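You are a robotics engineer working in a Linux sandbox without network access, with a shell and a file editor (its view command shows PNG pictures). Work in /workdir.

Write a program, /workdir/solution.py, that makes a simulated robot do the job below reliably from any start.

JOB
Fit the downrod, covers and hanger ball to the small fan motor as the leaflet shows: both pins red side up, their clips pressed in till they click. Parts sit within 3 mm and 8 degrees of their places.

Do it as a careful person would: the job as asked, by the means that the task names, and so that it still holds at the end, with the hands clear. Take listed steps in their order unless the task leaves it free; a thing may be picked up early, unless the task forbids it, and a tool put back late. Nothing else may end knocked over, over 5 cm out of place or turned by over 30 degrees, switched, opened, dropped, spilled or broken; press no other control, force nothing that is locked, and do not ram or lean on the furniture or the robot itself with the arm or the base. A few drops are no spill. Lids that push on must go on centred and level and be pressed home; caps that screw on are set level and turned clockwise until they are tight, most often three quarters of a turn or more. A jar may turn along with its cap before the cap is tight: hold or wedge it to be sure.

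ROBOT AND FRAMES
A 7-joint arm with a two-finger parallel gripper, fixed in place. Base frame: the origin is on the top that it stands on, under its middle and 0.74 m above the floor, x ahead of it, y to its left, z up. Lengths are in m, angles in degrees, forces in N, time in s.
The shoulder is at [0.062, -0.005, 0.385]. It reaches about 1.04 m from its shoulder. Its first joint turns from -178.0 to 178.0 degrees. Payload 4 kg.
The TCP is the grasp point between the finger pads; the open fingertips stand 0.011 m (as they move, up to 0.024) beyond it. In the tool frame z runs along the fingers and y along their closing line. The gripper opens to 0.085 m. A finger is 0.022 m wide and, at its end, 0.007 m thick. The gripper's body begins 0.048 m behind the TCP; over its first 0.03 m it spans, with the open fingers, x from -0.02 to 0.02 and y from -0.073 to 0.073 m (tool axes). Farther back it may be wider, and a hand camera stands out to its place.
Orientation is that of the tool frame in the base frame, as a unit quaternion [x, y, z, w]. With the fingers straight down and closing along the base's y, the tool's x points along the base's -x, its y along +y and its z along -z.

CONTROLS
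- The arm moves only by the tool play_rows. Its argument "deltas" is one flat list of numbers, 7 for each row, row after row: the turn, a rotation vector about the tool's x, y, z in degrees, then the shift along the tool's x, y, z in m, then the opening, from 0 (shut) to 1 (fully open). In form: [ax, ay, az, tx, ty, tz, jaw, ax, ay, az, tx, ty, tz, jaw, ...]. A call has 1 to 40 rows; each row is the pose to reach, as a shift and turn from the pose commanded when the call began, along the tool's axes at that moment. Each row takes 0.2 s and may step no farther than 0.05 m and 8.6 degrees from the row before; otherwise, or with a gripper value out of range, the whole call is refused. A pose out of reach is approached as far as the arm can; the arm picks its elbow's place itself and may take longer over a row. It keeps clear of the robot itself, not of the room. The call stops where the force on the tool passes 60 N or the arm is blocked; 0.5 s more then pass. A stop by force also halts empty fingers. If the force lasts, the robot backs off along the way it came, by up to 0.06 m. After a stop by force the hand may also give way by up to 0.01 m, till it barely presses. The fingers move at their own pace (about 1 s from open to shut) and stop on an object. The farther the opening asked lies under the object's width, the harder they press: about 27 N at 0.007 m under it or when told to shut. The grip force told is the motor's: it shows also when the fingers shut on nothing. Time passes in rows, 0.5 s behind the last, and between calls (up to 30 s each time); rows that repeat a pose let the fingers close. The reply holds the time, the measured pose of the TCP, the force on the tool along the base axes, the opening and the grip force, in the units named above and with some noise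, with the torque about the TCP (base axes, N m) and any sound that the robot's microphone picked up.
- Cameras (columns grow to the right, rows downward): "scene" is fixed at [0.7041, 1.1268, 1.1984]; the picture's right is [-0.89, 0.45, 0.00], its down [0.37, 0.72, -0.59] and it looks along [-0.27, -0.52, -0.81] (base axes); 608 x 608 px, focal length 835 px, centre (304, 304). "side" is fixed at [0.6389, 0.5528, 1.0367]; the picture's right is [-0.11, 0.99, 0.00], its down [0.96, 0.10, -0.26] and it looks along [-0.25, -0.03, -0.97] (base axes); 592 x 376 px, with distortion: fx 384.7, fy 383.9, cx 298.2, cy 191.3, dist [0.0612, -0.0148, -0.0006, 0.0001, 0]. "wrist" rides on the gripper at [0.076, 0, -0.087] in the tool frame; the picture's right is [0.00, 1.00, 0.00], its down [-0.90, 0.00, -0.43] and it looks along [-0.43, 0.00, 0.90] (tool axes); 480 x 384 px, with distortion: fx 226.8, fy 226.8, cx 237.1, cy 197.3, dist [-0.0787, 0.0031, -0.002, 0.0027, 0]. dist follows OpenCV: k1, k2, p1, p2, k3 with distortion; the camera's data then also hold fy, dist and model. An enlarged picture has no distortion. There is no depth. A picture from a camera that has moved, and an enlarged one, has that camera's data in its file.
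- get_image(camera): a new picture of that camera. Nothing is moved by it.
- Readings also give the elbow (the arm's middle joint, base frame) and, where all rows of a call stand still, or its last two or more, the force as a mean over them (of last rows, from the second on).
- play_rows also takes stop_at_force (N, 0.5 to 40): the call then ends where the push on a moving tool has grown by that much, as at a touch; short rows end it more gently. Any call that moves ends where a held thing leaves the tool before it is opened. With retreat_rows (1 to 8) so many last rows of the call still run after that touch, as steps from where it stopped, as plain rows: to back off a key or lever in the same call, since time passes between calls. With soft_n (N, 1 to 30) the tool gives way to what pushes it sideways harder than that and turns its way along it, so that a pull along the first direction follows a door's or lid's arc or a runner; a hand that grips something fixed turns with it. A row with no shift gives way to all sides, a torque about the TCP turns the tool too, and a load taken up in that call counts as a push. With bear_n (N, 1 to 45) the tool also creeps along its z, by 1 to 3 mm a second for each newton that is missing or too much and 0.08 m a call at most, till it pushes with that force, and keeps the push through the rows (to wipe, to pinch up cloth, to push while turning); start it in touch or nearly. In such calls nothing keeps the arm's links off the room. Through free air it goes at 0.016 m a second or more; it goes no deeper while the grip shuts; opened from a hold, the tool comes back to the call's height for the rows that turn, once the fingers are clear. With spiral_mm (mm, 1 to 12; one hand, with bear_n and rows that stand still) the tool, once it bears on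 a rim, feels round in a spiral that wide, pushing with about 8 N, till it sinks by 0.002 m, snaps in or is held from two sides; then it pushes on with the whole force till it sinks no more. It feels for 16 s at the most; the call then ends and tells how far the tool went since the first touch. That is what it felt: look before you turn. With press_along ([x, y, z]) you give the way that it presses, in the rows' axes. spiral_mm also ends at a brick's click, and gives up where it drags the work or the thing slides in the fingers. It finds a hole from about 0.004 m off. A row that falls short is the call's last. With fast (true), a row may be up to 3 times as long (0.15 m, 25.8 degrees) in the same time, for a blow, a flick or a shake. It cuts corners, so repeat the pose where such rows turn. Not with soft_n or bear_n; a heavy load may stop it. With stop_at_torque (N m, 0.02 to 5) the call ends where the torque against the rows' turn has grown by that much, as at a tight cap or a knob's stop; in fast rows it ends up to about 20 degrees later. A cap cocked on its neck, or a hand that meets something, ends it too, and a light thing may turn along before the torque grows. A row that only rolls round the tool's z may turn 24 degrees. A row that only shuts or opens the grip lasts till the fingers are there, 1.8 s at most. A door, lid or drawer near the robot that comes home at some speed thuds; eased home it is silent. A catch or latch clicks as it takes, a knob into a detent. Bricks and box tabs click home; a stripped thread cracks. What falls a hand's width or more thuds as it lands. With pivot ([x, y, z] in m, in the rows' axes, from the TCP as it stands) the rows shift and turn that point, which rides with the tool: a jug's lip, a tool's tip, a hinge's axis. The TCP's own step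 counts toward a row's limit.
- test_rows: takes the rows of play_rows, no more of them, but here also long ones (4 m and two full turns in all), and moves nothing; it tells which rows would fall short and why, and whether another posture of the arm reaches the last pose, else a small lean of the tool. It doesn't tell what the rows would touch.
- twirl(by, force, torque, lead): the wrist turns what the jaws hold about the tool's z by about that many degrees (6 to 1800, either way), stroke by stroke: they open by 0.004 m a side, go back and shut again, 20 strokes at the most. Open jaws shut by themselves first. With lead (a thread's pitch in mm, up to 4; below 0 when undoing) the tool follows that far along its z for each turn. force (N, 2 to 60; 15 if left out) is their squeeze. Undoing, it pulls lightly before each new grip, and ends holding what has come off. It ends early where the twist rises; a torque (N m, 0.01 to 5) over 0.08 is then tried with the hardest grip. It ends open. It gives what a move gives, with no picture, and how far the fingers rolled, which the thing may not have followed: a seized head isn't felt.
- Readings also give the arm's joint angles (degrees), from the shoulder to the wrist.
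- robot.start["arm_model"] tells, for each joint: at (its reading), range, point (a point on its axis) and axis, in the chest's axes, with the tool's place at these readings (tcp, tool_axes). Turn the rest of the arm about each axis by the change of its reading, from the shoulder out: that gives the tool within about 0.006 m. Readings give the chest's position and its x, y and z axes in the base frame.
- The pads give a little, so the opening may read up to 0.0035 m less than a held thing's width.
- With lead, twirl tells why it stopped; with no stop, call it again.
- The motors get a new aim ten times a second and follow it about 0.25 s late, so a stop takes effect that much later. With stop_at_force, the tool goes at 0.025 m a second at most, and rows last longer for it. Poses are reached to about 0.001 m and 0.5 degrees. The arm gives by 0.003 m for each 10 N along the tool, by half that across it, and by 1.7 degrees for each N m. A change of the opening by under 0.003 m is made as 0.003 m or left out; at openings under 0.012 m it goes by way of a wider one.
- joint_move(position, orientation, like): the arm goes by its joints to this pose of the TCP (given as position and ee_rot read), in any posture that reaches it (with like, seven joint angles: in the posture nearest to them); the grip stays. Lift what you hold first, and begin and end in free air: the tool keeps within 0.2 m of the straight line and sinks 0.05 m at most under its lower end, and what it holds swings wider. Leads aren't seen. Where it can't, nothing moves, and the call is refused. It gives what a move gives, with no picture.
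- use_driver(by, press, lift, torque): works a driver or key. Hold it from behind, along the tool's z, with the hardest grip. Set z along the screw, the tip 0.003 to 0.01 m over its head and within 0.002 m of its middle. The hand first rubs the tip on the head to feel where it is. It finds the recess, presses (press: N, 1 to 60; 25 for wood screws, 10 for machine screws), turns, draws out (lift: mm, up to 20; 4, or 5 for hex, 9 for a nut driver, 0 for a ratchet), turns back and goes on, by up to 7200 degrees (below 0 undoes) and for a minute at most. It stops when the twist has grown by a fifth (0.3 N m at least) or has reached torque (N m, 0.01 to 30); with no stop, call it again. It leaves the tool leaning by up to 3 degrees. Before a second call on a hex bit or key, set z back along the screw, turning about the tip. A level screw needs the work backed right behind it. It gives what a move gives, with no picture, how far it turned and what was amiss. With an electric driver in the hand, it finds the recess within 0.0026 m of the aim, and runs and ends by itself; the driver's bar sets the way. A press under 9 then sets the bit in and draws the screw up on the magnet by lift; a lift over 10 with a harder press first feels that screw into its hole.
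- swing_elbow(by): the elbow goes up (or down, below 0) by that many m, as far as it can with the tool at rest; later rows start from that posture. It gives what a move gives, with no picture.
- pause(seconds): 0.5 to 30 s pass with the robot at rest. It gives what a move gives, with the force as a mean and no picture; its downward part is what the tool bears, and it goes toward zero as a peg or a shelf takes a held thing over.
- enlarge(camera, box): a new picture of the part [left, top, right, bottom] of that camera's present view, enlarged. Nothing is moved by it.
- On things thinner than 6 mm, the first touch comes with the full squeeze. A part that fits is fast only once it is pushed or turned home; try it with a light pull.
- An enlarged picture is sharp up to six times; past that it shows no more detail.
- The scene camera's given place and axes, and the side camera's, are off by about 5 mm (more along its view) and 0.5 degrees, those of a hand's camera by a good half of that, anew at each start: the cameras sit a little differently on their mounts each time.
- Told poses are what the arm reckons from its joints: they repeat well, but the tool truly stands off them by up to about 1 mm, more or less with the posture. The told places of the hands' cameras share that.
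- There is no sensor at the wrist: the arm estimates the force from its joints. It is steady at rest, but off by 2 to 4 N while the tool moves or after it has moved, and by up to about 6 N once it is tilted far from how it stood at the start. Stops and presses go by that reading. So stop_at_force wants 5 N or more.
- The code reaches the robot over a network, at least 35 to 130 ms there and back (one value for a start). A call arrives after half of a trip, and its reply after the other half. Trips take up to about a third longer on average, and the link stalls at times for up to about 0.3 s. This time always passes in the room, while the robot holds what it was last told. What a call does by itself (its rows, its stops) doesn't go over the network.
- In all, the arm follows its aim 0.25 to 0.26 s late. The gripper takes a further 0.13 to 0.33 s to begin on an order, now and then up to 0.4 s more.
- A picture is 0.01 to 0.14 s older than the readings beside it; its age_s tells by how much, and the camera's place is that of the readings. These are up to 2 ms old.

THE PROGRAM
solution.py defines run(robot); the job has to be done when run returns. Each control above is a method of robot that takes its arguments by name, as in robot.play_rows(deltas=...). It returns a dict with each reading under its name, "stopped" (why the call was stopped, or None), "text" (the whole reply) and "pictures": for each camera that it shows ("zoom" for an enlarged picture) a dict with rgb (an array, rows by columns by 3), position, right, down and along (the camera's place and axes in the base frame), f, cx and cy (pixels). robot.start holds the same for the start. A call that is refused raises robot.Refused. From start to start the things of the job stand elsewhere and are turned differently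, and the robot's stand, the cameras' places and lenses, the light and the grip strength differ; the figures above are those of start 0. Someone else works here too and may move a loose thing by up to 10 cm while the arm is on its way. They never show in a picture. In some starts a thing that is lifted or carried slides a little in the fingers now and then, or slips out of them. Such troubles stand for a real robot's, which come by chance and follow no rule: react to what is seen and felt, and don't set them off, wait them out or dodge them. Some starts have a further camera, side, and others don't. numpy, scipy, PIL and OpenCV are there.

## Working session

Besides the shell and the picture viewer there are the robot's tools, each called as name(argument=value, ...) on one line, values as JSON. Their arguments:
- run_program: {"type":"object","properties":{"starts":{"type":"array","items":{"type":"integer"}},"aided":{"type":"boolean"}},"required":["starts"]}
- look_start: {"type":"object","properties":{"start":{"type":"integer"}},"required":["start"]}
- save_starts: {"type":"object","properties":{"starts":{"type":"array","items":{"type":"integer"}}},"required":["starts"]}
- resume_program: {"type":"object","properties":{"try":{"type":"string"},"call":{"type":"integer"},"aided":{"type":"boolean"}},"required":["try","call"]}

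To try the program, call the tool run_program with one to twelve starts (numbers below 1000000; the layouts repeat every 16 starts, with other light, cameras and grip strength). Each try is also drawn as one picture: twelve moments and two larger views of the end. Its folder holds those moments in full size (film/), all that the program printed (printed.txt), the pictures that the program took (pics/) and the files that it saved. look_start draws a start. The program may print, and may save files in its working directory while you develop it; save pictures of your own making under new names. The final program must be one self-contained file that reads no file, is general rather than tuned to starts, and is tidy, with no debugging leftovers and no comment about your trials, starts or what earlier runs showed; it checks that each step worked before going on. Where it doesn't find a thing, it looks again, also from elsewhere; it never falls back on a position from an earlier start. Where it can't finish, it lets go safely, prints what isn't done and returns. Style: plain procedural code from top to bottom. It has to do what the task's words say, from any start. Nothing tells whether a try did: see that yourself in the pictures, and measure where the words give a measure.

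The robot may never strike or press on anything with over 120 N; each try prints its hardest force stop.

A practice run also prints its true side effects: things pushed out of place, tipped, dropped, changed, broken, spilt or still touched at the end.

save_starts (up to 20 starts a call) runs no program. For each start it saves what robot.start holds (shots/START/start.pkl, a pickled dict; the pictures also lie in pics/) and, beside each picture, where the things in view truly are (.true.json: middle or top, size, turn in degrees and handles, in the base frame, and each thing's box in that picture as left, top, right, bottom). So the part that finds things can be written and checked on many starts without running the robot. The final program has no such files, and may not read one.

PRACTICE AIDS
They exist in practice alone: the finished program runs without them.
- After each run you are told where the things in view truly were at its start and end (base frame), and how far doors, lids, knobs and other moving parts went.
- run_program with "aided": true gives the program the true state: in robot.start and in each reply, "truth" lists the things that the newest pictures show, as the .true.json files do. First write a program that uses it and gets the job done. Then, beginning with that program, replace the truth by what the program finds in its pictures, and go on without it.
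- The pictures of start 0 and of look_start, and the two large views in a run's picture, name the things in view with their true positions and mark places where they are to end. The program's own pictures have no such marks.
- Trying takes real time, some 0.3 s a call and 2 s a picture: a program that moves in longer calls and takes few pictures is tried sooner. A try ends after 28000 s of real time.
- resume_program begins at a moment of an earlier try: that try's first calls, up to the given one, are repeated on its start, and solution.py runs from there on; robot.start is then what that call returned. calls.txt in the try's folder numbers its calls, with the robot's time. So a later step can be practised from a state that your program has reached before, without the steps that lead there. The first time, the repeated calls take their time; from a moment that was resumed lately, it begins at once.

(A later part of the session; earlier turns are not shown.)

```bash
cd /workdir && ls && wc -l src/*.py && cat build.sh
```

```text
__pycache__
build.sh
core.py
dev.py
e1.py
edit.py
lg.py
lib0.py
mont.py
ov.py
pics
resume.txt
runs
shots
sl.sh
solution.py
src
src_015
src_016
src_017
src_019
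src_025
src_026
src_027
src_029
src_v1
src_v2
start0
stress.json
sv.py
t
tab.py
v
   107 src/a_head.py
   136 src/b_shapes.py
    88 src/b_shapes2.py
   283 src/c_vision.py
   400 src/d_arm.py
   272 src/e_plan.py
    93 src/f_kit.py
   250 src/g_find.py
   859 src/h_fit.py
  2488 total
#!/bin/bash
# build.sh [test.py]: concatenates src into solution.py (with dev tracing and a test's run() if given); always refreshes core.py
cd /workdir; cat src/*.py > core.py
if [ -n "$1" ]; then cat core.py t/trace.py $1 > solution.py; else cp core.py solution.py; fi
python3 -m py_compile solution.py
```

```bash
cd /workdir && cat src/h_fit.py
```

```text
# ---------------------------------------------------------------- places on the motor

# In the leaflet's order: what each part goes on, and its seat in that part's frame.
SEATS = {"rod": ("motor", (0, 0, 91)), "lower pin": ("motor", (SLEEVE, 0, LOWER_HOLE)),
         "lower clip": ("lower pin", -PIN_HOLE * X - CLIP_PIVOT), "cover": ("rod", (0, 0, -9)), "ring": ("cover", (0, 0, 62)),
         "canopy": ("cover", (0, 0, 72)), "ball": ("rod", (0, 0, 104)), "upper pin": ("ball", (SLEEVE, 0, BALL_HOLE)),
         "upper clip": ("upper pin", -PIN_HOLE * X - CLIP_PIVOT)}
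# Parts that are lined up with the motor however their hosts have turned, and the point of the host that they go by.
SQUARE_WITH_MOTOR = {"ball": (0, 0, 136), "upper pin": (0, 0, BALL_HOLE),
                     "lower clip": (-PIN_HOLE, 0, 0), "upper clip": (-PIN_HOLE, 0, 0)}
# How far from its seat a part is halted to be lined up, and from where on it has entered its way there.
HALTS = dict(rod=(62, 46, 40, 35), pin=(58, 51, 48.5, 46), clip=(24, 21, 18, 15.3), cover=(185, 168, 163, 112),
             ring=(120, 104, 36, 30), canopy=(110, 94, 24, 19), ball=(72, 60, 55, 51))
ENTRY = dict(rod=32, pin=42, clip=12, cover=160, ring=99, canopy=89, ball=48)
# The point of a part to look at while it is fitted, and how much round it.
FOCUS = dict(rod=((0, 0, 10), 110), pin=((-30, 0, 0), 90), clip=((0, 3, 12), 55), cover=((0, 0, 45), 150),
             ring=((0, 0, 0), 100), canopy=((0, 0, 20), 150), ball=((0, 0, 15), 100))
# How far a fitted part may have shifted since it was last seen.
PLAY = dict(rod=(0.2, 0.2, 0.2, 0.6, 0.6, 1), pin=(0.8, 0.3, 0.3, 2.5, 0.6, 0.6), clip=(1, 1, 1.5, 3, 3, 4),
            cover=(0.6, 0.6, 0.5, 0.6, 0.6, 1), ring=(0.6, 0.6, 1, 1, 1, 1), canopy=(0.8, 0.8, 1, 1, 1, 1),
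            ball=(0.8, 0.8, 0.3, 0.5, 0.5, 0.7))
IN_THE_FINGERS = np.array([1.5, 0.4, 1.5, 1.5, 3, 1.5])


def way_out(name):
    """The direction, in the part's frame, from which it is pushed to its seat."""
    return X if kind(name) == "pin" else Z


def seat_of(name, short=0.0):
    """Where a part is to end, or so far short of that."""
    host, place = SEATS[name]
    T = things[host]["T"]
    if name in SQUARE_WITH_MOTOR:
        point, motor = SQUARE_WITH_MOTOR[name], things["motor"]["T"]
        T = shift(carry(T, point) - carry(motor, point)) @ motor
    return T @ shift(place + short * way_out(name))


def off_seat(name):
    return inverse(seat_of(name)) @ pose_of(name)


def misfit(name):
    """How far a part is short of its seat, how far beside the way to it, and by how much it is turned."""
    D = off_seat(name)
    short = float(D[:3, 3] @ way_out(name))
    angle = angle_between(D[:3, 2], Z) if things[name]["shape"].get("plain") else apart(D, np.eye(4))[1]
    return short, float(np.linalg.norm(D[:3, 3] - short * way_out(name))), angle


def roll_of(name):
    """How far a pin or a clip is turned about the pin's axis."""
    return heading(off_seat(name)[1:3, 1])


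def yaw_of(name):
    """How far a part is turned about the vertical."""
    return heading(off_seat(name)[:3, 0])


def is_seated(name):
    short, beside, angle = misfit(name)
    return np.hypot(short, beside) < 2.5 and angle < (4 if name in ("rod", "ball") else 6)


def is_entered(name):
    """Whether the part is so far on its way that it can only be moved along it."""
    short, beside, _ = misfit(name)
    return -10 < short < ENTRY[kind(name)] and beside < 12


def lies_in_hole(name):
    """Whether this is a pin so far in that it can only slide and roll."""
    return kind(name) == "pin" and is_entered(name) and misfit(name)[0] < 30


def stands_in_pin(name):
    """Whether this is a clip that has been let go with its leg in the pin's hole, however the pin has rolled."""
    if kind(name) != "clip" or things[name]["held"] or things[name].get("lost"):
        return False
    *aside, along = carry(inverse(off_seat(name)), CLIP_PIVOT)
    return np.hypot(*aside) < 4 and 3 < along < 14


def stands_askew(name):
    """Whether a clip is out of line with its pin, and it is still worth trying to square it. Once clicked it can't turn."""
    thing = things[name]
    return stands_in_pin(name) and "clicked" not in thing and abs(yaw_of(name)) > 5 + thing.get("squared", 0)


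def needs_pin_set(name):
    """Whether the pin has to be set right for this clip: it is not home, or it has rolled aside with the clip.

    The lower pin is out of sight later on, so it is left with the least roll."""
    thing, pin = things[name], SEATS[name][0]
    if not stands_in_pin(name):
        return not is_done(pin)
    most = 20 if "clicked" not in thing else 2.5 if pin == "lower pin" else 5.5
    return (misfit(pin)[0] > 2 or abs(roll_of(name)) > most) and thing.get("righted", 0) < 3


def is_done(name):
    thing = things[name]
    return not thing["held"] and not thing.get("lost") and ("clicked" in thing if kind(name) == "clip" else is_seated(name))


# ---------------------------------------------------------------- watching the part at hand

def hosts_of(name):
    """The fitted parts to measure along with this one, each allowed its play, and the motor if it is near."""
    host = SEATS[name][0]
    free = [n for n in (host, "ball" if name == "upper clip" else "rod") if n not in ("motor", name)]
    for n in free:
        doubt(things[n], PLAY[kind(n)])
    return list(dict.fromkeys(free)), ["motor"] if name in ("rod", "lower pin", "lower clip", "cover") else []


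def doubt_grip(body, way, spread):
    return doubt(body, spread, inverse(body["T"]) @ shift(way["pinch"]))


def rolled_guesses(name):
    """Ways in which a pin may lie in its hole."""
    thing, short = things[name], misfit(name)[0]
    frame = inverse(tool_now()) if thing["held"] else np.eye(4)
    poses = [frame @ seat_of(name, s) @ turn(X, roll) for s in {0, 6, 3 * round(short / 3)} for roll in range(0, 360, 15)]
    return [doubt(dict(T=T, shape=thing["shape"], held=thing["held"]), [3, 0.5, 0.5, 8, 1, 1]) for T in poses]


def standing_guesses(name, rolls):
    """Ways in which a clip may stand in its pin's hole. Its straight leg alone would pass for a clip seen edge-on."""
    yaws, play = ((0,), 3) if "clicked" in things[name] else (range(-30, 31, 15), 10)
    poses = [seat_of(name, 0.5) @ turned_about(turn(Z, yaw), CLIP_PIVOT, turn(X, roll)) for roll in rolls for yaw in yaws]
    return [doubt(dict(things[name], T=T), [1, 1, 1, 8, 3, play], shift(CLIP_PIVOT)) for T in poses]


def slid_guesses(name):
    """Ways in which the held part may have slid down or swung between the pads, or been squared up by them."""
    thing = things[name]
    pinch, down, starts = thing["way"]["pinch"], unit(-tool_now()[2, :3] * [1, 0, 1]), [thing["T"]]
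    if kind(name) == "pin":
        face = max((side * thing["T"][:3, k] for k in (1, 2) for side in (1, -1)), key=lambda normal: normal[1])
        squared = turned_about(thing["T"], pinch, aligning(face, Y))
        starts = [squared, thing["T"]] if angle_between(face, Y) > 4 else [squared]
    poses = [shift(length * down) @ turned_about(T, pinch, turn(Y, angle))
             for T, angle, length in product(starts, range(-36, 37, 9), (0, 5, 10, 15))]
    return [doubt_grip(dict(T=T, shape=thing["shape"], held=True), thing["way"], 2 * IN_THE_FINGERS) for T in poses]


def finds_it_slid(name):
    """Looks whether the held part sits quite differently from what was thought, and if so takes note of that."""
    thing = things[name]
    views = both_cameras(middle_of(name), frame_size(thing["shape"]) + 30)
    before = best_fit(views, [thing], [thing], bystanders(), (0,))[0]
    quality, _, body = likeliest(views, name, rolled_guesses(name) if lies_in_hole(name) else slid_guesses(name))
    if quality < max(SEEN, before + 0.04):
        return False
    thing.update(T=body["T"], anchor=body["T"], quality=0.0)
    return True


def sees_load(name, free=(), fixed=(), wider=0.0):
    """Measures how the held part sits in the fingers, together with the given things. Returns whether it is seen.

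    The wrist camera alone tells little of a part's place between the pads: it only corrects what both cameras saw last."""
    thing, (point, size) = things[name], FOCUS[kind(name)]
    for again in (True, False):
        views = both_cameras(carry(pose_of(name), point), size + wider)
        wrist, scene = (share_in_sight(view, name) for view in views)
        if wrist + scene < 0.2:
            return True
        slack = 1.0 if scene > 0.2 else 0.1 if kind(name) == "clip" else 0.4
        thing["T"] = thing["T" if scene > 0.2 else "anchor"]
        doubt_grip(thing, thing["way"], IN_THE_FINGERS * [slack, 1, slack, 1, slack, 1])
        quality = observe(views, [name, *free], fixed)
        edge_on = kind(name) == "clip" and scene <= 0.2
        if quality > max(0.7, thing["quality"] - 0.07) or edge_on or not (again and finds_it_slid(name)):
            break
    thing.update(quality=quality, anchor=thing["T" if scene > 0.2 else "anchor"])
    return quality > SEEN


def look_at_load(name, wider=0.0):
    """Measures the held part against what it is to go on."""
    if not sees_load(name, *hosts_of(name), wider):
        raise Trouble(f"the {name} is not seen in the fingers")


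def has_slid(name):
    """Whether the part sits in the fingers too differently from the grip that was planned."""
    way = things[name]["way"]
    distance, angle = apart(*(T @ shift(way["pinch"]) for T in (way["T"], inverse(things[name]["T"]))))
    return distance > 3 or angle > 6


def follow_motor():
    """Measures whether the motor has slid on the board, by the lowest part that shows, and moves all on it along."""
    stack = ["motor"] + [n for n in SEATS if is_entered(n) and not things[n]["held"] and not things[n].get("lost")]
    lead, height = ("ball", 220) if "ball" in stack else ("rod", 215) if "cover" in stack else ("motor", 105)
    before = doubt_resting(things[lead], [2, 2, 0.02, 0.01, 0.01, 0.7 if lead == "motor" else 0.05])["T"]
    observe(both_cameras(carry(things["motor"]["T"], height * Z), 90), [lead])
    slid = things[lead]["T"] @ inverse(before)
    for name in stack:
        things[name]["T"] = slid @ (before if name == lead else things[name]["T"])


def sees_in_place(name):
    """Measures a part that rests on the motor against what it rests on. Returns whether it is seen."""
    thing, spread = things[name], 3 * np.array(PLAY[kind(name)])
    views = both_cameras(middle_of(name), frame_size(thing["shape"]) + 25)
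    if lies_in_hole(name) and (before := best_fit(views, [doubt(thing, spread)], [thing], bystanders(), (0,))[0]) < 0.75:
        quality, _, body = likeliest(views, name, rolled_guesses(name))
        if quality > before + 0.06:
            thing["T"] = body["T"]
    free, fixed = hosts_of(name)
    doubt(thing, spread)
    thing["quality"] = observe(views, [name, *free], fixed)
    return thing["quality"] > SEEN


def sees_standing(name, views):
    """Measures how a clip stands in its pin, which is also the best measure of the pin's roll. Returns whether it does."""
    thing, pin = things[name], SEATS[name][0]
    quality, _, body = likeliest(views, name, standing_guesses(name, range(-12, 13, 6)))
    if quality < 0.8:
        quality, _, body = likeliest(views, name, standing_guesses(name, range(-110, 111, 10)))
    thing.update(T=body["T"], lost=quality < 0.7)
    if not stands_in_pin(name):
        return False
    things[pin].update(T=things[pin]["T"] @ turn(X, roll_of(name) - roll_of(pin) + (0 if "clicked" in thing else 5)), lost=False)
    free, fixed = hosts_of(name)
    doubt(thing, PLAY["clip"], shift(CLIP_PIVOT))
    thing["quality"] = observe(views, [name, *free], fixed)
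    return stands_in_pin(name)


def look_at_resting(name):
    thing = things[name]
    if is_entered(name):
        sees_in_place(name)
    else:
        tilt = 4 if kind(name) == "pin" else 2
        doubt_resting(thing, [1, 1, 0.7, 2, 2, 2] if kind(name) == "clip" else [2, 2, 1, tilt, tilt, 3])
        thing["quality"] = observe(both_cameras(middle_of(name), frame_size(thing["shape"])), [name])
    if thing["quality"] < SEEN:
        thing["lost"] = True
        raise Trouble(f"the {name} is not seen where it was")


def inspect_pin(name):
    """Looks down on a pin in its hole for how far it is in and where its red face points."""
    look_from(carry(things[name]["T"], 5.5 * X), heading(seat_of(name)[:3, 0]), 0, 200)
    follow_motor()
    quality, _, body = likeliest(both_cameras(middle_of(name), 110), name, rolled_guesses(name))
    things[name].update(T=body["T"], lost=quality < SEEN)


def inspect_clip(name):
    """Looks at a clip that should stand in its pin: face-on and, if that leaves open how it is turned, from the side.

    One that has clicked can't have left its pin, nor that its hole."""
    (pin, place), clicked, views = SEATS[name], "clicked" in things[name], []
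    for azimuth, lean in (0, 25), (65, 15), (-65, 15):
        look_from(carry(seat_of(name), 20 * Z), heading(-seat_of(name)[:3, 0]) + azimuth, lean, 190)
        follow_motor()
        views = both_cameras(carry(seat_of(name), 18 * Z), 100) + views
        if sees_standing(name, views) and (clicked or len(views) > 2 or share_in_sight(views[1], name) > 0.4):
            return
    things[name]["lost"] = True
    inspect_pin(pin)
    things[pin]["lost"] &= not clicked
    things[name].update(T=things[pin]["T"] @ shift(place), lost=not clicked)


def look_at_fitted(name):
    """Measures a part that has been let go on the motor, if need be from other sides; if it is not there, it is lost."""
    thing, short = things[name], misfit(name)[0]
    sunk = shift(-short * seat_of(name)[:3, 2]) @ thing["T"]
    guesses = [thing["T"]] if kind(name) == "pin" or short < 1 else [sunk, thing["T"]]
    for azimuth in (None, 0, 90, -90):
        if azimuth is not None:
            look_from(middle_of(name), outward(middle_of(name)) + azimuth, -5, 260)
        for thing["T"] in guesses:
            thing["lost"] = not sees_in_place(name)
            if not thing["lost"]:
                return
    if lies_in_hole(name):
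        inspect_pin(name)


# ---------------------------------------------------------------- taking and laying down

def steer(name, pose, **how):
    """Moves the held part from where it is seen to be to the pose."""
    return glide(pose @ inverse(pose_of(name)) @ rig["aim"], **how)


def withdraw(distance=50.0):
    """Takes the open hand away by the clearest of a few straight ways."""
    back, closing = -rig["aim"][:3, 2], rig["aim"][:3, 1]

    def room(way):
        poses = [shift(way * h) @ tool_now() for h in (3, 7, 12, 20, 30, distance)]
        return sum(min(hand_room(T, rig["width"], ["table"]), 4) for T in poses) - 100 * (not in_reach(poses[-1], 3))

    inward = unit((rig["arm"]["points"][0] - rig["aim"][:3, 3]) * [1, 1, 0])
    ways = [Z, back, unit(back + Z), unit(back + 0.5 * inward), unit(Z + 0.5 * inward), unit(back - 0.5 * back[2] * Z)]
< truncated lines 309-485 >
...):
            return way, None, None
    return None


def follow_plan(name, way, goal, place):
    """Takes the part as planned, and lays it down again if that is the plan. Returns whether it is held ready to be fitted."""
    entered = is_entered(name)
    if goal:
        way = aimed(name, way, goal)
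    if held():
        things[name].update(way=way, anchor=things[name]["T"])
    elif not pick(name, way):
        return False
    elif not entered:
        lift(name)
    if has_slid(name):
        return False
    if place is not None:
        lay_down(name, place)
    elif goal is None:
        put_aside(name)
    return goal is not None


def fetch(name):
    """Gets the part into a grip in which it can be fitted. Where there is none, it looks at the part anew, once."""
    looked_anew = False
    for _ in range(12):
        lost = [n for n, thing in things.items() if thing.get("lost")]
        if lost and not held():
            search(lost, [middle_of(n) for n in lost])
        plan = choose_plan(name)
        if plan is None and held():
            free_hand()
        elif plan is None and (looked_anew or is_entered(name)):
            break
        elif plan is None:
            things[name]["lost"] = looked_anew = True
        elif follow_plan(name, *plan):
            return
    raise Impasse(f"there is no way to take the {name}")


# ---------------------------------------------------------------- fitting parts

def push(name, short, force, pace=1.5):
    """Pushes the held part on till it is so far short of its seat. Returns whether it met that force first."""
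    way = seat_of(name)[:3, :3] @ way_out(name)
    return glide(shift(way * (short - misfit(name)[0])) @ rig["aim"], pace=pace, stop_at_force=force)


def shows_clip(name, stations):
    """Whether the scene camera sees the clip at the first of these stations, and the hand can go through them all."""
    tools = [seat_of(name) @ shift(station) @ inverse(things[name]["T"]) for station in stations]
    points = hand_points(rig["width"])
    if not can_stand(tools[0], 4) or any(clearance(carry(T, points)) < 3 for T in steps_through(tools, 8)):
        return False
    view = dict(make_view(rig["cameras"]["scene"], "scene"), tool=tools[0], links=links(postures(tools[0], rig["joints"])[0], 14))
    return share_in_sight(view, name) > 0.45


def stations_of(name):
    """Where the part is halted on its way in, from its seat.

    A clip is first held where both cameras see it, the ball where it doesn't hide the rod from the wrist camera."""
    halts, tool = [short * way_out(name) for short in HALTS[kind(name)]], inverse(things[name]["T"])
    if name == "ball":
        beside = halts[0] - 45 * unit(tool[:3, 0] * [1, 1, 0])
        return [beside, *halts] if can_stand(seat_of(name) @ shift(beside) @ tool, 10) else halts
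    if kind(name) != "clip":
        return halts
    beside = np.array([-30.0, 0, 44])
    farther = (0, 0, 40), (-40, 0, 0), (-30, -40, 40), (-40, 0, 60), (-80, -40, 40)
    ways = [[beside]] + [[beside + step, beside] for step in farther]
    return next((way for way in ways if shows_clip(name, way)), ways[0]) + halts


def bring_in(name):
    """Carries the held part to its way in and along that till it is about to enter. Returns False if it slides on the way."""
    stations = stations_of(name)
    travel(seat_of(name) @ shift(stations[0]) @ inverse(things[name]["T"]))
    follow_motor()
    for here, onward in zip(stations, stations[1:]):
        look_at_load(name, wider=2 * np.linalg.norm(np.cross(here, way_out(name))))
        if has_slid(name) and not is_entered(name):
            return False
        if steer(name, seat_of(name) @ shift(onward), pace=3, stop_at_force=8):
            break
    return True


def roll_by(pin, degrees):
    """Turns the hand about the axis of the pin's hole."""
    head, axis, angles = pose_of(pin)[:3, 3], seat_of(pin)[:3, 0], np.linspace(0, degrees, 2 + int(abs(degrees) / 10))[1:]
    glide(*[turned_about(rig["aim"], head, turn(axis, angle)) for angle in angles], pace=1, stop_at_force=8)


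def roll_upright(name):
    """Rolls the held pin in its hole till it stands as this grip is to leave it."""
    for _ in range(4):
        look_at_load(name)
        roll = roll_of(name) - things[name]["way"]["roll"]
        if abs(roll) < 1.5:
            return
        roll_by(name, -np.clip(0.95 * roll, -90, 90))


def slide_home(name):
    """Pushes the part to its seat; where it catches on an edge, eases it back and tries a little to the side.

    A pin goes in short strokes, since one that has caught pushes the motor along."""
    end, caught, tries, stood = things[name]["way"]["short"], np.inf, 0, things["motor"]["T"]
    length, beyond, slack, step = (8, 1.2, 2, 0.5) if kind(name) == "pin" else (200, 0.6, 3.5, 0.9)
    for _ in range(40):
        left = misfit(name)[0]
        target = max(end - beyond, caught - length / 2 if left > caught else left - length)
        stopped = push(name, target, min(7 + tries / 2, 10))
        if kind(name) == "pin":
            follow_motor()
        look_at_load(name)
        left = misfit(name)[0]
        blocked = stopped or left > target + slack
        if left < end + slack + (3.5 if blocked else -0.8):
            return
        if blocked:
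            push(name, left + (3 if stopped else 5), 15)
            if left < caught - 2:
                if kind(name) != "pin":
                    look_at_load(name)
                    steer(name, seat_of(name, misfit(name)[0]), pace=1, stop_at_force=12)
                line, tries = rig["aim"][:3, 3], 0
            if tries == len(sidesteps(name, step)) or apart(stood, things["motor"]["T"])[0] > 15:
                break
            axes = seat_of(name)[:3, :3]
            aside = ((line - rig["aim"][:3, 3]) @ axes + sidesteps(name, step)[tries]) * (1 - way_out(name))
            glide(shift(axes @ aside) @ rig["aim"], pace=1)
            caught, tries = left, tries + 1
    raise Trouble(f"the {name} does not slide home")


def find_hole(name):
    """Sinks the clip's straight leg into the pin's hole."""
    for aside in sidesteps(name, 0.6)[:6]:
        push(name, min(misfit(name)[0], 5), 6, pace=0.8)
        look_at_load(name)
        short, beside, _ = misfit(name)
        if short < 8 and beside < 2.2:
            return
        if short < 11.5 or abs(roll_of(SEATS[name][0])) > 10:
            break
        push(name, HALTS["clip"][-2], 15)
        look_at_load(name)
        steer(name, seat_of(name, HALTS["clip"][-1]) @ shift(aside), pace=3, stop_at_force=8)
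    raise Trouble(f"the {name} does not find the pin's hole")


def press_down(name, line, down, length):
    """Presses a clip in small steps, the tool going through a point and so far beyond it. Returns whether it was heard to snap.

    Under load the arm yields to the side, which would twist the clip; each step makes up for that."""
    bias, rig["heard"] = rig["force"], ""
    for _ in range(40):
        off = line - rig["tool"][:3, 3]
        if "snap" in rig["heard"] or np.linalg.norm(rig["force"] - bias) > 33 or -off @ down > length:
            break
        glide(shift(off + (1.2 - off @ down) * down) @ rig["aim"], pace=0.7)
    if "snap" in rig["heard"]:
        things[name].update(clicked=True, righted=0)
    return "clicked" in things[name]


def to_hole(name):
    """The level step that would bring a clip's tip to where it belongs, once the pin is fully home."""
    seat = seat_of(name) @ shift(-max(0.0, misfit(SEATS[name][0])[0] - 0.6), 0, 0)
    return -seat[:3, :2] @ (inverse(seat) @ pose_of(name))[:2, 3]


def best_reach(name, ways):
    """The best of these ways for the empty hand to come to a clip in its pin; a tight one only if there is no other."""
    goal = goals_for(name, 30)[0]
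    for slack in (0, 1, 2, 3):
        for _, way in cheapest(ways, lambda way: way["cost"] + cost_of_fitting(name, dict(way, slack=slack), goal, {}), 8):
            return way
    raise Trouble(f"there is no way to reach the {name}")


def reach_for_clip(name, way, point, last):
    """Brings the empty fingers down to so high over a clip in its pin, lined up on this point of it.

    Returns where the tool would touch it."""
    def on_clip():
        return shift(carry(pose_of(name), point) - carry(seat_of(name), point)) @ seat_of(name) @ way["T"]

    ready_jaws(way["opening"])
    travel(shift(0, 0, 35) @ on_clip())
    for height, pace in (14, 2), (last, 0.8):
        follow_motor()
        glide(shift(0, 0, height) @ on_clip() @ inverse(tool_now()) @ rig["aim"], pace=pace, stop_at_force=8)
    return (on_clip() @ inverse(rig["drift"]))[:3, 3]


def press_from_above(name):
    """Presses a clip that stands in its pin home with the fingertips, straight towards the pin's axis, or it would topple."""
    _, aside, up = carry(off_seat(name), CLIP_TOP) - CLIP_PIVOT
    slant = -heading((up, aside))
    way, down = best_reach(name, fingertip_presses(slant)), -(seat_of(name) @ turn(X, slant))[:3, 2]
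    snapped = press_down(name, reach_for_clip(name, way, CLIP_PIVOT, 3), down, 7)
    glide(shift(-12 * down) @ rig["tool"], pace=3)
    withdraw(40)
    if not snapped:
        raise Trouble(f"the {name} did not click")


def square_up(name):
    """Shuts the fingers on the loop of a clip that stands askew in its pin, and turns it into line."""
    thing, yaw = things[name], yaw_of(name)
    thing["squared"] = thing.get("squared", 0) + 1
    square = best_reach(name, loop_pinches())
    way = best_reach(name, [dict(square, T=turn(Z, a) @ square["T"], cost=20 * abs(a - yaw), yaw=a)
                            for a in np.linspace(yaw, 0, 6)])
    reach_for_clip(name, way, 24 * Z, 0)
    set_jaws(0)
    glide(turned_about(rig["aim"], carry(thing["T"], 24 * Z), turn(Z, -way["yaw"])), pace=1, dwell=3, stop_at_force=8)
    thing.update(T=inverse(tool_now()) @ seat_of(name, misfit(name)[0]), held=True, gripped=rig["width"])
    let_go(name)


def right_pin(name):
    """Takes a clip's pin by its head and sets it right. A clip that stands in it goes along."""
    thing, pin, goes_along = things[name], SEATS[name][0], stands_in_pin(name)
    free_hand()
    before = things[pin]["T"]
    thing["righted"] = thing.get("righted", 0) + goes_along
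    fetch(pin)
    fit_held(pin)
    if goes_along:
        thing["T"] = things[pin]["T"] @ inverse(before) @ thing["T"]


def click_home(name):
    """Presses the held clip into its pin and, if that has rolled the pin, rolls it back.

    A clip that slides up between the pads instead of clicking is left standing in the pin."""
    thing, pin = things[name], SEATS[name][0]
    find_hole(name)
    centring, down = to_hole(name), -seat_of(name)[:3, 2]
    unloaded, line = shift(centring) @ rig["aim"], rig["tool"][:3, 3] + centring
    snapped = press_down(name, line, down, misfit(name)[0] + 4.5)
    glide(shift(down * ((rig["tool"][:3, 3] - line) @ down + 0.3)) @ unloaded, pace=1.5)
    off = line - rig["tool"][:3, 3]
    glide(shift(off - down * (off @ down)) @ rig["aim"], pace=0.7)
    for _ in range(3):
        if not sees_in_place(pin) or abs(roll_of(pin)) < 3.5:
            break
        roll_by(pin, -np.clip(0.9 * roll_of(pin), -5, 5))
    thing["T"] = inverse(tool_now()) @ seat_of(name, 0 if snapped else 1.2)


def fit_held(name):
    """Fits the part that is held, lets go and looks at it. Does nothing more if it slides on its way there."""
    if not is_entered(name):
        if not bring_in(name):
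            return
    elif kind(name) == "pin":
        roll_upright(name)
    else:
        look_at_load(name)
        steer(name, seat_of(name, misfit(name)[0] + 0.5), pace=3, stop_at_force=8)
    if kind(name) == "clip":
        click_home(name)
    else:
        slide_home(name)
    let_go(name)
    if kind(name) != "clip":
        look_at_fitted(name)


def back_off(name):
    """Gets the hand away from the work. A part that would stay where it is on its way in is left there."""
    if not held():
        return withdraw()
    short, beside, _ = misfit(name)
    if is_entered(name) and dict(clip="clicked" in things[name], pin=short < 22).get(kind(name), True):
        let_go(name)
    elif beside < 12 and short < HALTS[kind(name)][0]:
        push(name, HALTS[kind(name)][0], 15)


def free_hand():
    """Lets go of what is held, if anything: where it is, or else on the board."""
    if held():
        back_off(held())
    if held():
        put_aside(held())


def recover(name):
    """After trouble, backs off and looks at what may have been upset. A clip is kept in the fingers."""
    back_off(held() or name)
    if held() and kind(held()) != "clip":
        put_aside(held())
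    if kind(name) != "clip":
        if not held() and is_entered(name):
            look_at_fitted(name)
    elif not held() and np.linalg.norm(off_seat(name)[:3, 3]) < 25:
        inspect_clip(name)
    elif lies_in_hole(SEATS[name][0]):
        inspect_pin(SEATS[name][0])


def work_on(name):
    """Does what the part, or for a clip its pin, needs next. Returns False if it needs nothing more."""
    if kind(name) == "clip" and needs_pin_set(name):
        right_pin(name)
    elif stands_askew(name):
        square_up(name)
    elif is_done(name):
        return False
    elif stands_in_pin(name):
        press_from_above(name)
    else:
        fetch(name)
        fit_held(name)
    if stands_in_pin(name):
        inspect_clip(name)
    return True


def fit_part(name):
    """Works on the part till it is seen to be fitted; tries anew when something goes wrong."""
    troubled = False
    for _ in range(18):
        try:
            if troubled:
                recover(name)
            troubled = False
            if not work_on(name):
                return
        except Impasse:
            if held() or not is_done(name):
                raise
            return
        except Trouble as trouble:
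            print(f"Trying again: {trouble}.")
            troubled = True
    if held() or not is_done(name):
        raise Impasse(f"the {name} could not be fitted")


def survey():
    """Finds the kit, measures the cameras on it and finds the parts."""
    find_kit()
    calibrate()
    over(230, -50)
    calibrate_scene_camera()
    for name in ("lower clip", "upper clip"):
        things[name] = estimate(holder_poses(name)[0], PLAY["clip"], SHAPES["clip"])
    search(["cover", "canopy", "rod", "ball", "ring", "lower pin", "upper pin"])


def run(robot):
    set_up(robot)
    left = list(SEATS)
    try:
        survey()
        while left:
            fit_part(left[0])
            if not is_seated(name := left.pop(0)):
                print(f"The {name} is in, but does not seem to stand square.")
    except (Trouble, robot.Refused) as trouble:
        print(f"Stopped: {trouble}. Not fitted: {', '.join(left)}.")
    with suppress(Trouble, robot.Refused):
        free_hand()
        glide(raised(rig["aim"], 60), stop_at_force=15)
```

```bash
cd /workdir && sed -n 305,490p src/h_fit.py
```

```text
        return sum(min(hand_room(T, rig["width"], ["table"]), 4) for T in poses) - 100 * (not in_reach(poses[-1], 3))

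    inward = unit((rig["arm"]["points"][0] - rig["aim"][:3, 3]) * [1, 1, 0])
    ways = [Z, back, unit(back + Z), unit(back + 0.5 * inward), unit(Z + 0.5 * inward), unit(back - 0.5 * back[2] * Z)]
    way = max(ways, key=room)
    glide(shift(10 * unit(way - closing * (way @ closing))) @ rig["aim"], shift(way * distance) @ rig["aim"], pace=8)


def ready_jaws(opening):
    """Orders an opening for the empty hand, once nothing stands between the fingers or close beside them.

    The fingers would leave out a small change, so that is made by way of a wider opening."""
    openings = [opening + 8, opening] if 0.7 < abs(rig["width"] - opening) < 3.5 else [opening]
    for _ in range(5):
        if min(hand_room(tool_now(), width, ["table"]) for width in np.linspace(rig["width"], openings[0], 8)) > 5:
            break
        withdraw(35)
    for opening in openings:
        set_jaws(opening)


def let_go(name):
    """Opens the fingers and takes the hand away.

    For a clip they open no wider than the rod beside it allows, and leave it straight away from the pin, not to roll that."""
    thing = things[name]
    thing.update(T=pose_of(name), held=False)
    for opening in (5.5, 6.5, 8) if kind(name) == "clip" else (thing["way"]["opening"],):
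        if rig["width"] < thing["gripped"] + 2:
            set_jaws(opening)
    if stands_in_pin(name):
        glide(shift(thing["T"][:3, :3] @ [0, 4, 17]) @ rig["aim"], pace=3, stop_at_force=10)
    withdraw()


def as_gripped(name):
    """The pose in which a part is to be taken. A clip that leans in its block is set square, or it would jam there."""
    T = things[name]["T"]
    if kind(name) != "clip" or T[2, 2] < 0.95 or is_entered(name):
        return T
    across = kit()[:3, 0] * np.sign(kit()[:3, 0] @ T[:3, 0])
    return turned_about(T, carry(T, [0, 2.4, 5]), aligning(T[:3, 0], across))


def pick(name, way):
    """Comes down on the part and takes it. Returns False if it turns out not to lie as the grip needs it."""
    thing = things[name]
    if kind(name) == "clip":
        look_from(middle_of(name), heading(-thing["T"][:3, 0]), 25, 190)
        look_at_resting(name)
    ready_jaws(way["opening"])
    travel(above(thing["T"] @ way["T"], 45, way))
    for height in (15, 0):
        look_at_resting(name)
        if np.isinf(cost_of_taking(name, way, as_gripped(name), -0.8)):
            return False
        onto = as_gripped(name) @ way["T"]
        if glide(above(onto, height, way) @ inverse(tool_now()) @ rig["aim"], pace=3 if height else 1.5, stop_at_force=8):
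            raise Trouble(f"the hand met something on its way to the {name}")
    in_hand = shift((inverse(tool_now()) @ onto)[:3, 3] * [1, 0, 1]) @ inverse(way["T"])
    set_jaws(max(0.0, way["width"] - 8))
    if rig["width"] > way["width"] + 1:
        glide(rig["aim"], dwell=3)
    if not max(0.5, way["width"] - 4) < rig["width"] < way["width"] + 2.5:
        set_jaws(way["opening"])
        thing["lost"] = True
        raise Trouble(f"the fingers did not close on the {name}")
    thing.update(T=in_hand, anchor=in_hand, held=True, way=way, gripped=rig["width"])
    return True


def lift(name):
    """Lifts the part that was just taken; one that sticks is left where it is."""
    start = rig["aim"]
    freed = start @ shift(0, 0, -30) if things[name]["way"].get("ducks") else shift(0, 0, 14) @ start
    if glide(freed, pace=2.5, stop_at_force=9 if kind(name) == "clip" else 20):
        glide(start, pace=2, stop_at_force=9)
        let_go(name)
        raise Trouble(f"the {name} sticks")
    glide(shift(0, 0, 16) @ freed, raised(freed, 31), pace=5)
    leave_the_edge(name)
    if not sees_load(name):
        raise Trouble(f"the {name} is not seen in the fingers")


def leave_the_edge(name):
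    """Carries a part that was lifted near the table's edge in over the board, as far as the way is clear."""
    start, middle, points = rig["aim"], middle_of(name), hand_points(rig["width"])
    steps = [length * turn(Z, azimuth)[:3, 0] for length in (30, 60, 90) for azimuth in range(0, 360, 20)]
    gains = [(safety(middle + step) - safety(middle) - 0.2 * np.linalg.norm(step), shift(step) @ start) for step in steps]
    for T in best_first(gains, 10) if carry(inverse(kit()), middle)[1] < TABLE_EDGE + 80 else []:
        if in_reach(T) and settle_near(T, rig["joints"]) is not None and all(
                clearance(carry(pose, points)) > 12 for pose in steps_through([start, T], 15)):
            return glide(T, pace=5, stop_at_force=10)


def sidesteps(name, step):
    """Small steps to the sides of a part's way in, first across the edges of the cross holes."""
    first = Z if kind(name) == "pin" else X
    return [step * k * side for k in (1, 2, 3) for side in (first, -first, Y, -Y)]


def lay_down(name, place):
    """Sets the held part down by feel, then looks how it has come to rest."""
    travel(shift(0, 0, 45) @ place @ inverse(things[name]["T"]))
    for height in (28, 14) if kind(name) in ("rod", "clip") else (6,):
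        sees_load(name)
        steer(name, shift(0, 0, height) @ place, pace=4, stop_at_force=6)
    for aside in [0 * X] + sidesteps(name, 0.5):
        steer(name, shift(0, 0, -0.5) @ place @ shift(aside), pace=1.2, stop_at_force=6)
        if kind(name) != "clip" or pose_of(name)[2, 3] < place[2, 3] + 4:
            break
        steer(name, shift(0, 0, 13) @ place @ shift(aside), pace=2)
    let_go(name)
    if kind(name) != "clip":
        look_from(middle_of(name), outward(middle_of(name)), -10, 260)
        if not recognise(name, things[name]["T"], fallen=True):
            things[name]["lost"] = True


def put_aside(name):
    """Lays the held part down on an open spot: upright if the grip allows that, else as it hangs."""
    part, way = kind(name), present_grip(name)
    for gap, rest in product((0, 12), (rests(part)[0], grounded(part, pose_of(name)))):
        for poses in places(name, rest) if clears_floor(part, shift(0, 0, gap) @ rest, way) else []:
            for _, place in cheapest(poses, lambda T: cost_of_taking(name, way, shift(0, 0, gap) @ T, -0.8), 18):
                return lay_down(name, shift(0, 0, gap) @ place)
    raise Impasse(f"there is no place to put the {name} down")


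def goals_for(name, first, last=0.0):
    """The ways through which the part may go, from so far short of its seat to so far.

    A symmetric part may go in with a spin; a pin that lies rolled in its hole may be left with some of that roll."""
    options = [(0, 0, 0)]
    if things[name]["shape"].get("plain"):
        options = [(0, spin, 0) for spin in range(0, 360, 15)]
    elif name in ("rod", "ball"):
        options = [(abs(wrapped(spin - yaw_of(name))), spin, 0) for spin in (0, 180)]
    elif kind(name) == "pin" and is_entered(name):
        options += [(5 * abs(roll), 0, roll) for roll in range(-150, 151, 15) if abs(roll) < abs(roll_of(name)) - 20]
    stops = list(np.linspace(last, first, int((first - last) / 45) + 2))
    if kind(name) == "clip":
        stops.append(-2)
    return [dict(cost=cost, spin=spin, roll=roll, short=last,
                 poses=[seat_of(name, short) @ turn(Z, spin) @ turn(X, roll) for short in stops]) for cost, spin, roll in options]


def aimed(name, way, goal):
    """The grip together with where it is to leave the part. A symmetric part's turn is counted from that goal."""
    thing, spin = things[name], turn(Z, goal["spin"])
    thing["T"] = thing["T"] @ inverse(spin)
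    return dict(way, T=spin @ way["T"], short=goal["short"], roll=goal["roll"])


def exchange(name):
    """Names the other end of the rod its top, or gives the name of the first pin or clip to the second."""
    if name == "rod":
        things[name]["T"] = things[name]["T"] @ shift(0, 0, ROD_LENGTH) @ turn(Y, 180)
    else:
        twin = name.replace("lower", "upper")
        things[name], things[twin] = things[twin], things[name]


def choose_plan(name):
    """A grip, then either the goal to push the part to or the place to lay it down for a better grip.

    As a last resort there is neither: the part is just to be taken out of its corner."""
    if is_entered(name):
        rolled = kind(name) == "pin" and abs(roll_of(name)) > 5
        return plan_taking(name, goals_for(name, max(misfit(name)[0], 0)), False, rolling_grips() if rolled else ())
    choice = not things[name]["held"] and name in ("rod", "lower pin", "lower clip")
    for last, relay in product((0, 14) if kind(name) == "pin" else (0,), (False, True)):
        for _ in range(1 + choice):
            if plan := plan_taking(name, goals_for(name, HALTS[kind(name)][0], last), relay):
                return plan
            if choice:
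                exchange(name)
    if not things[name]["held"]:
        ways = (dict(way, ducks=ducks) for ducks in (False, True) for way in grips(kind(name)))
        for _, way in cheapest(ways, lambda way: cost_of_taking(name, way, things[name]["T"]), 12):
            return way, None, None
    return None


def follow_plan(name, way, goal, place):
```

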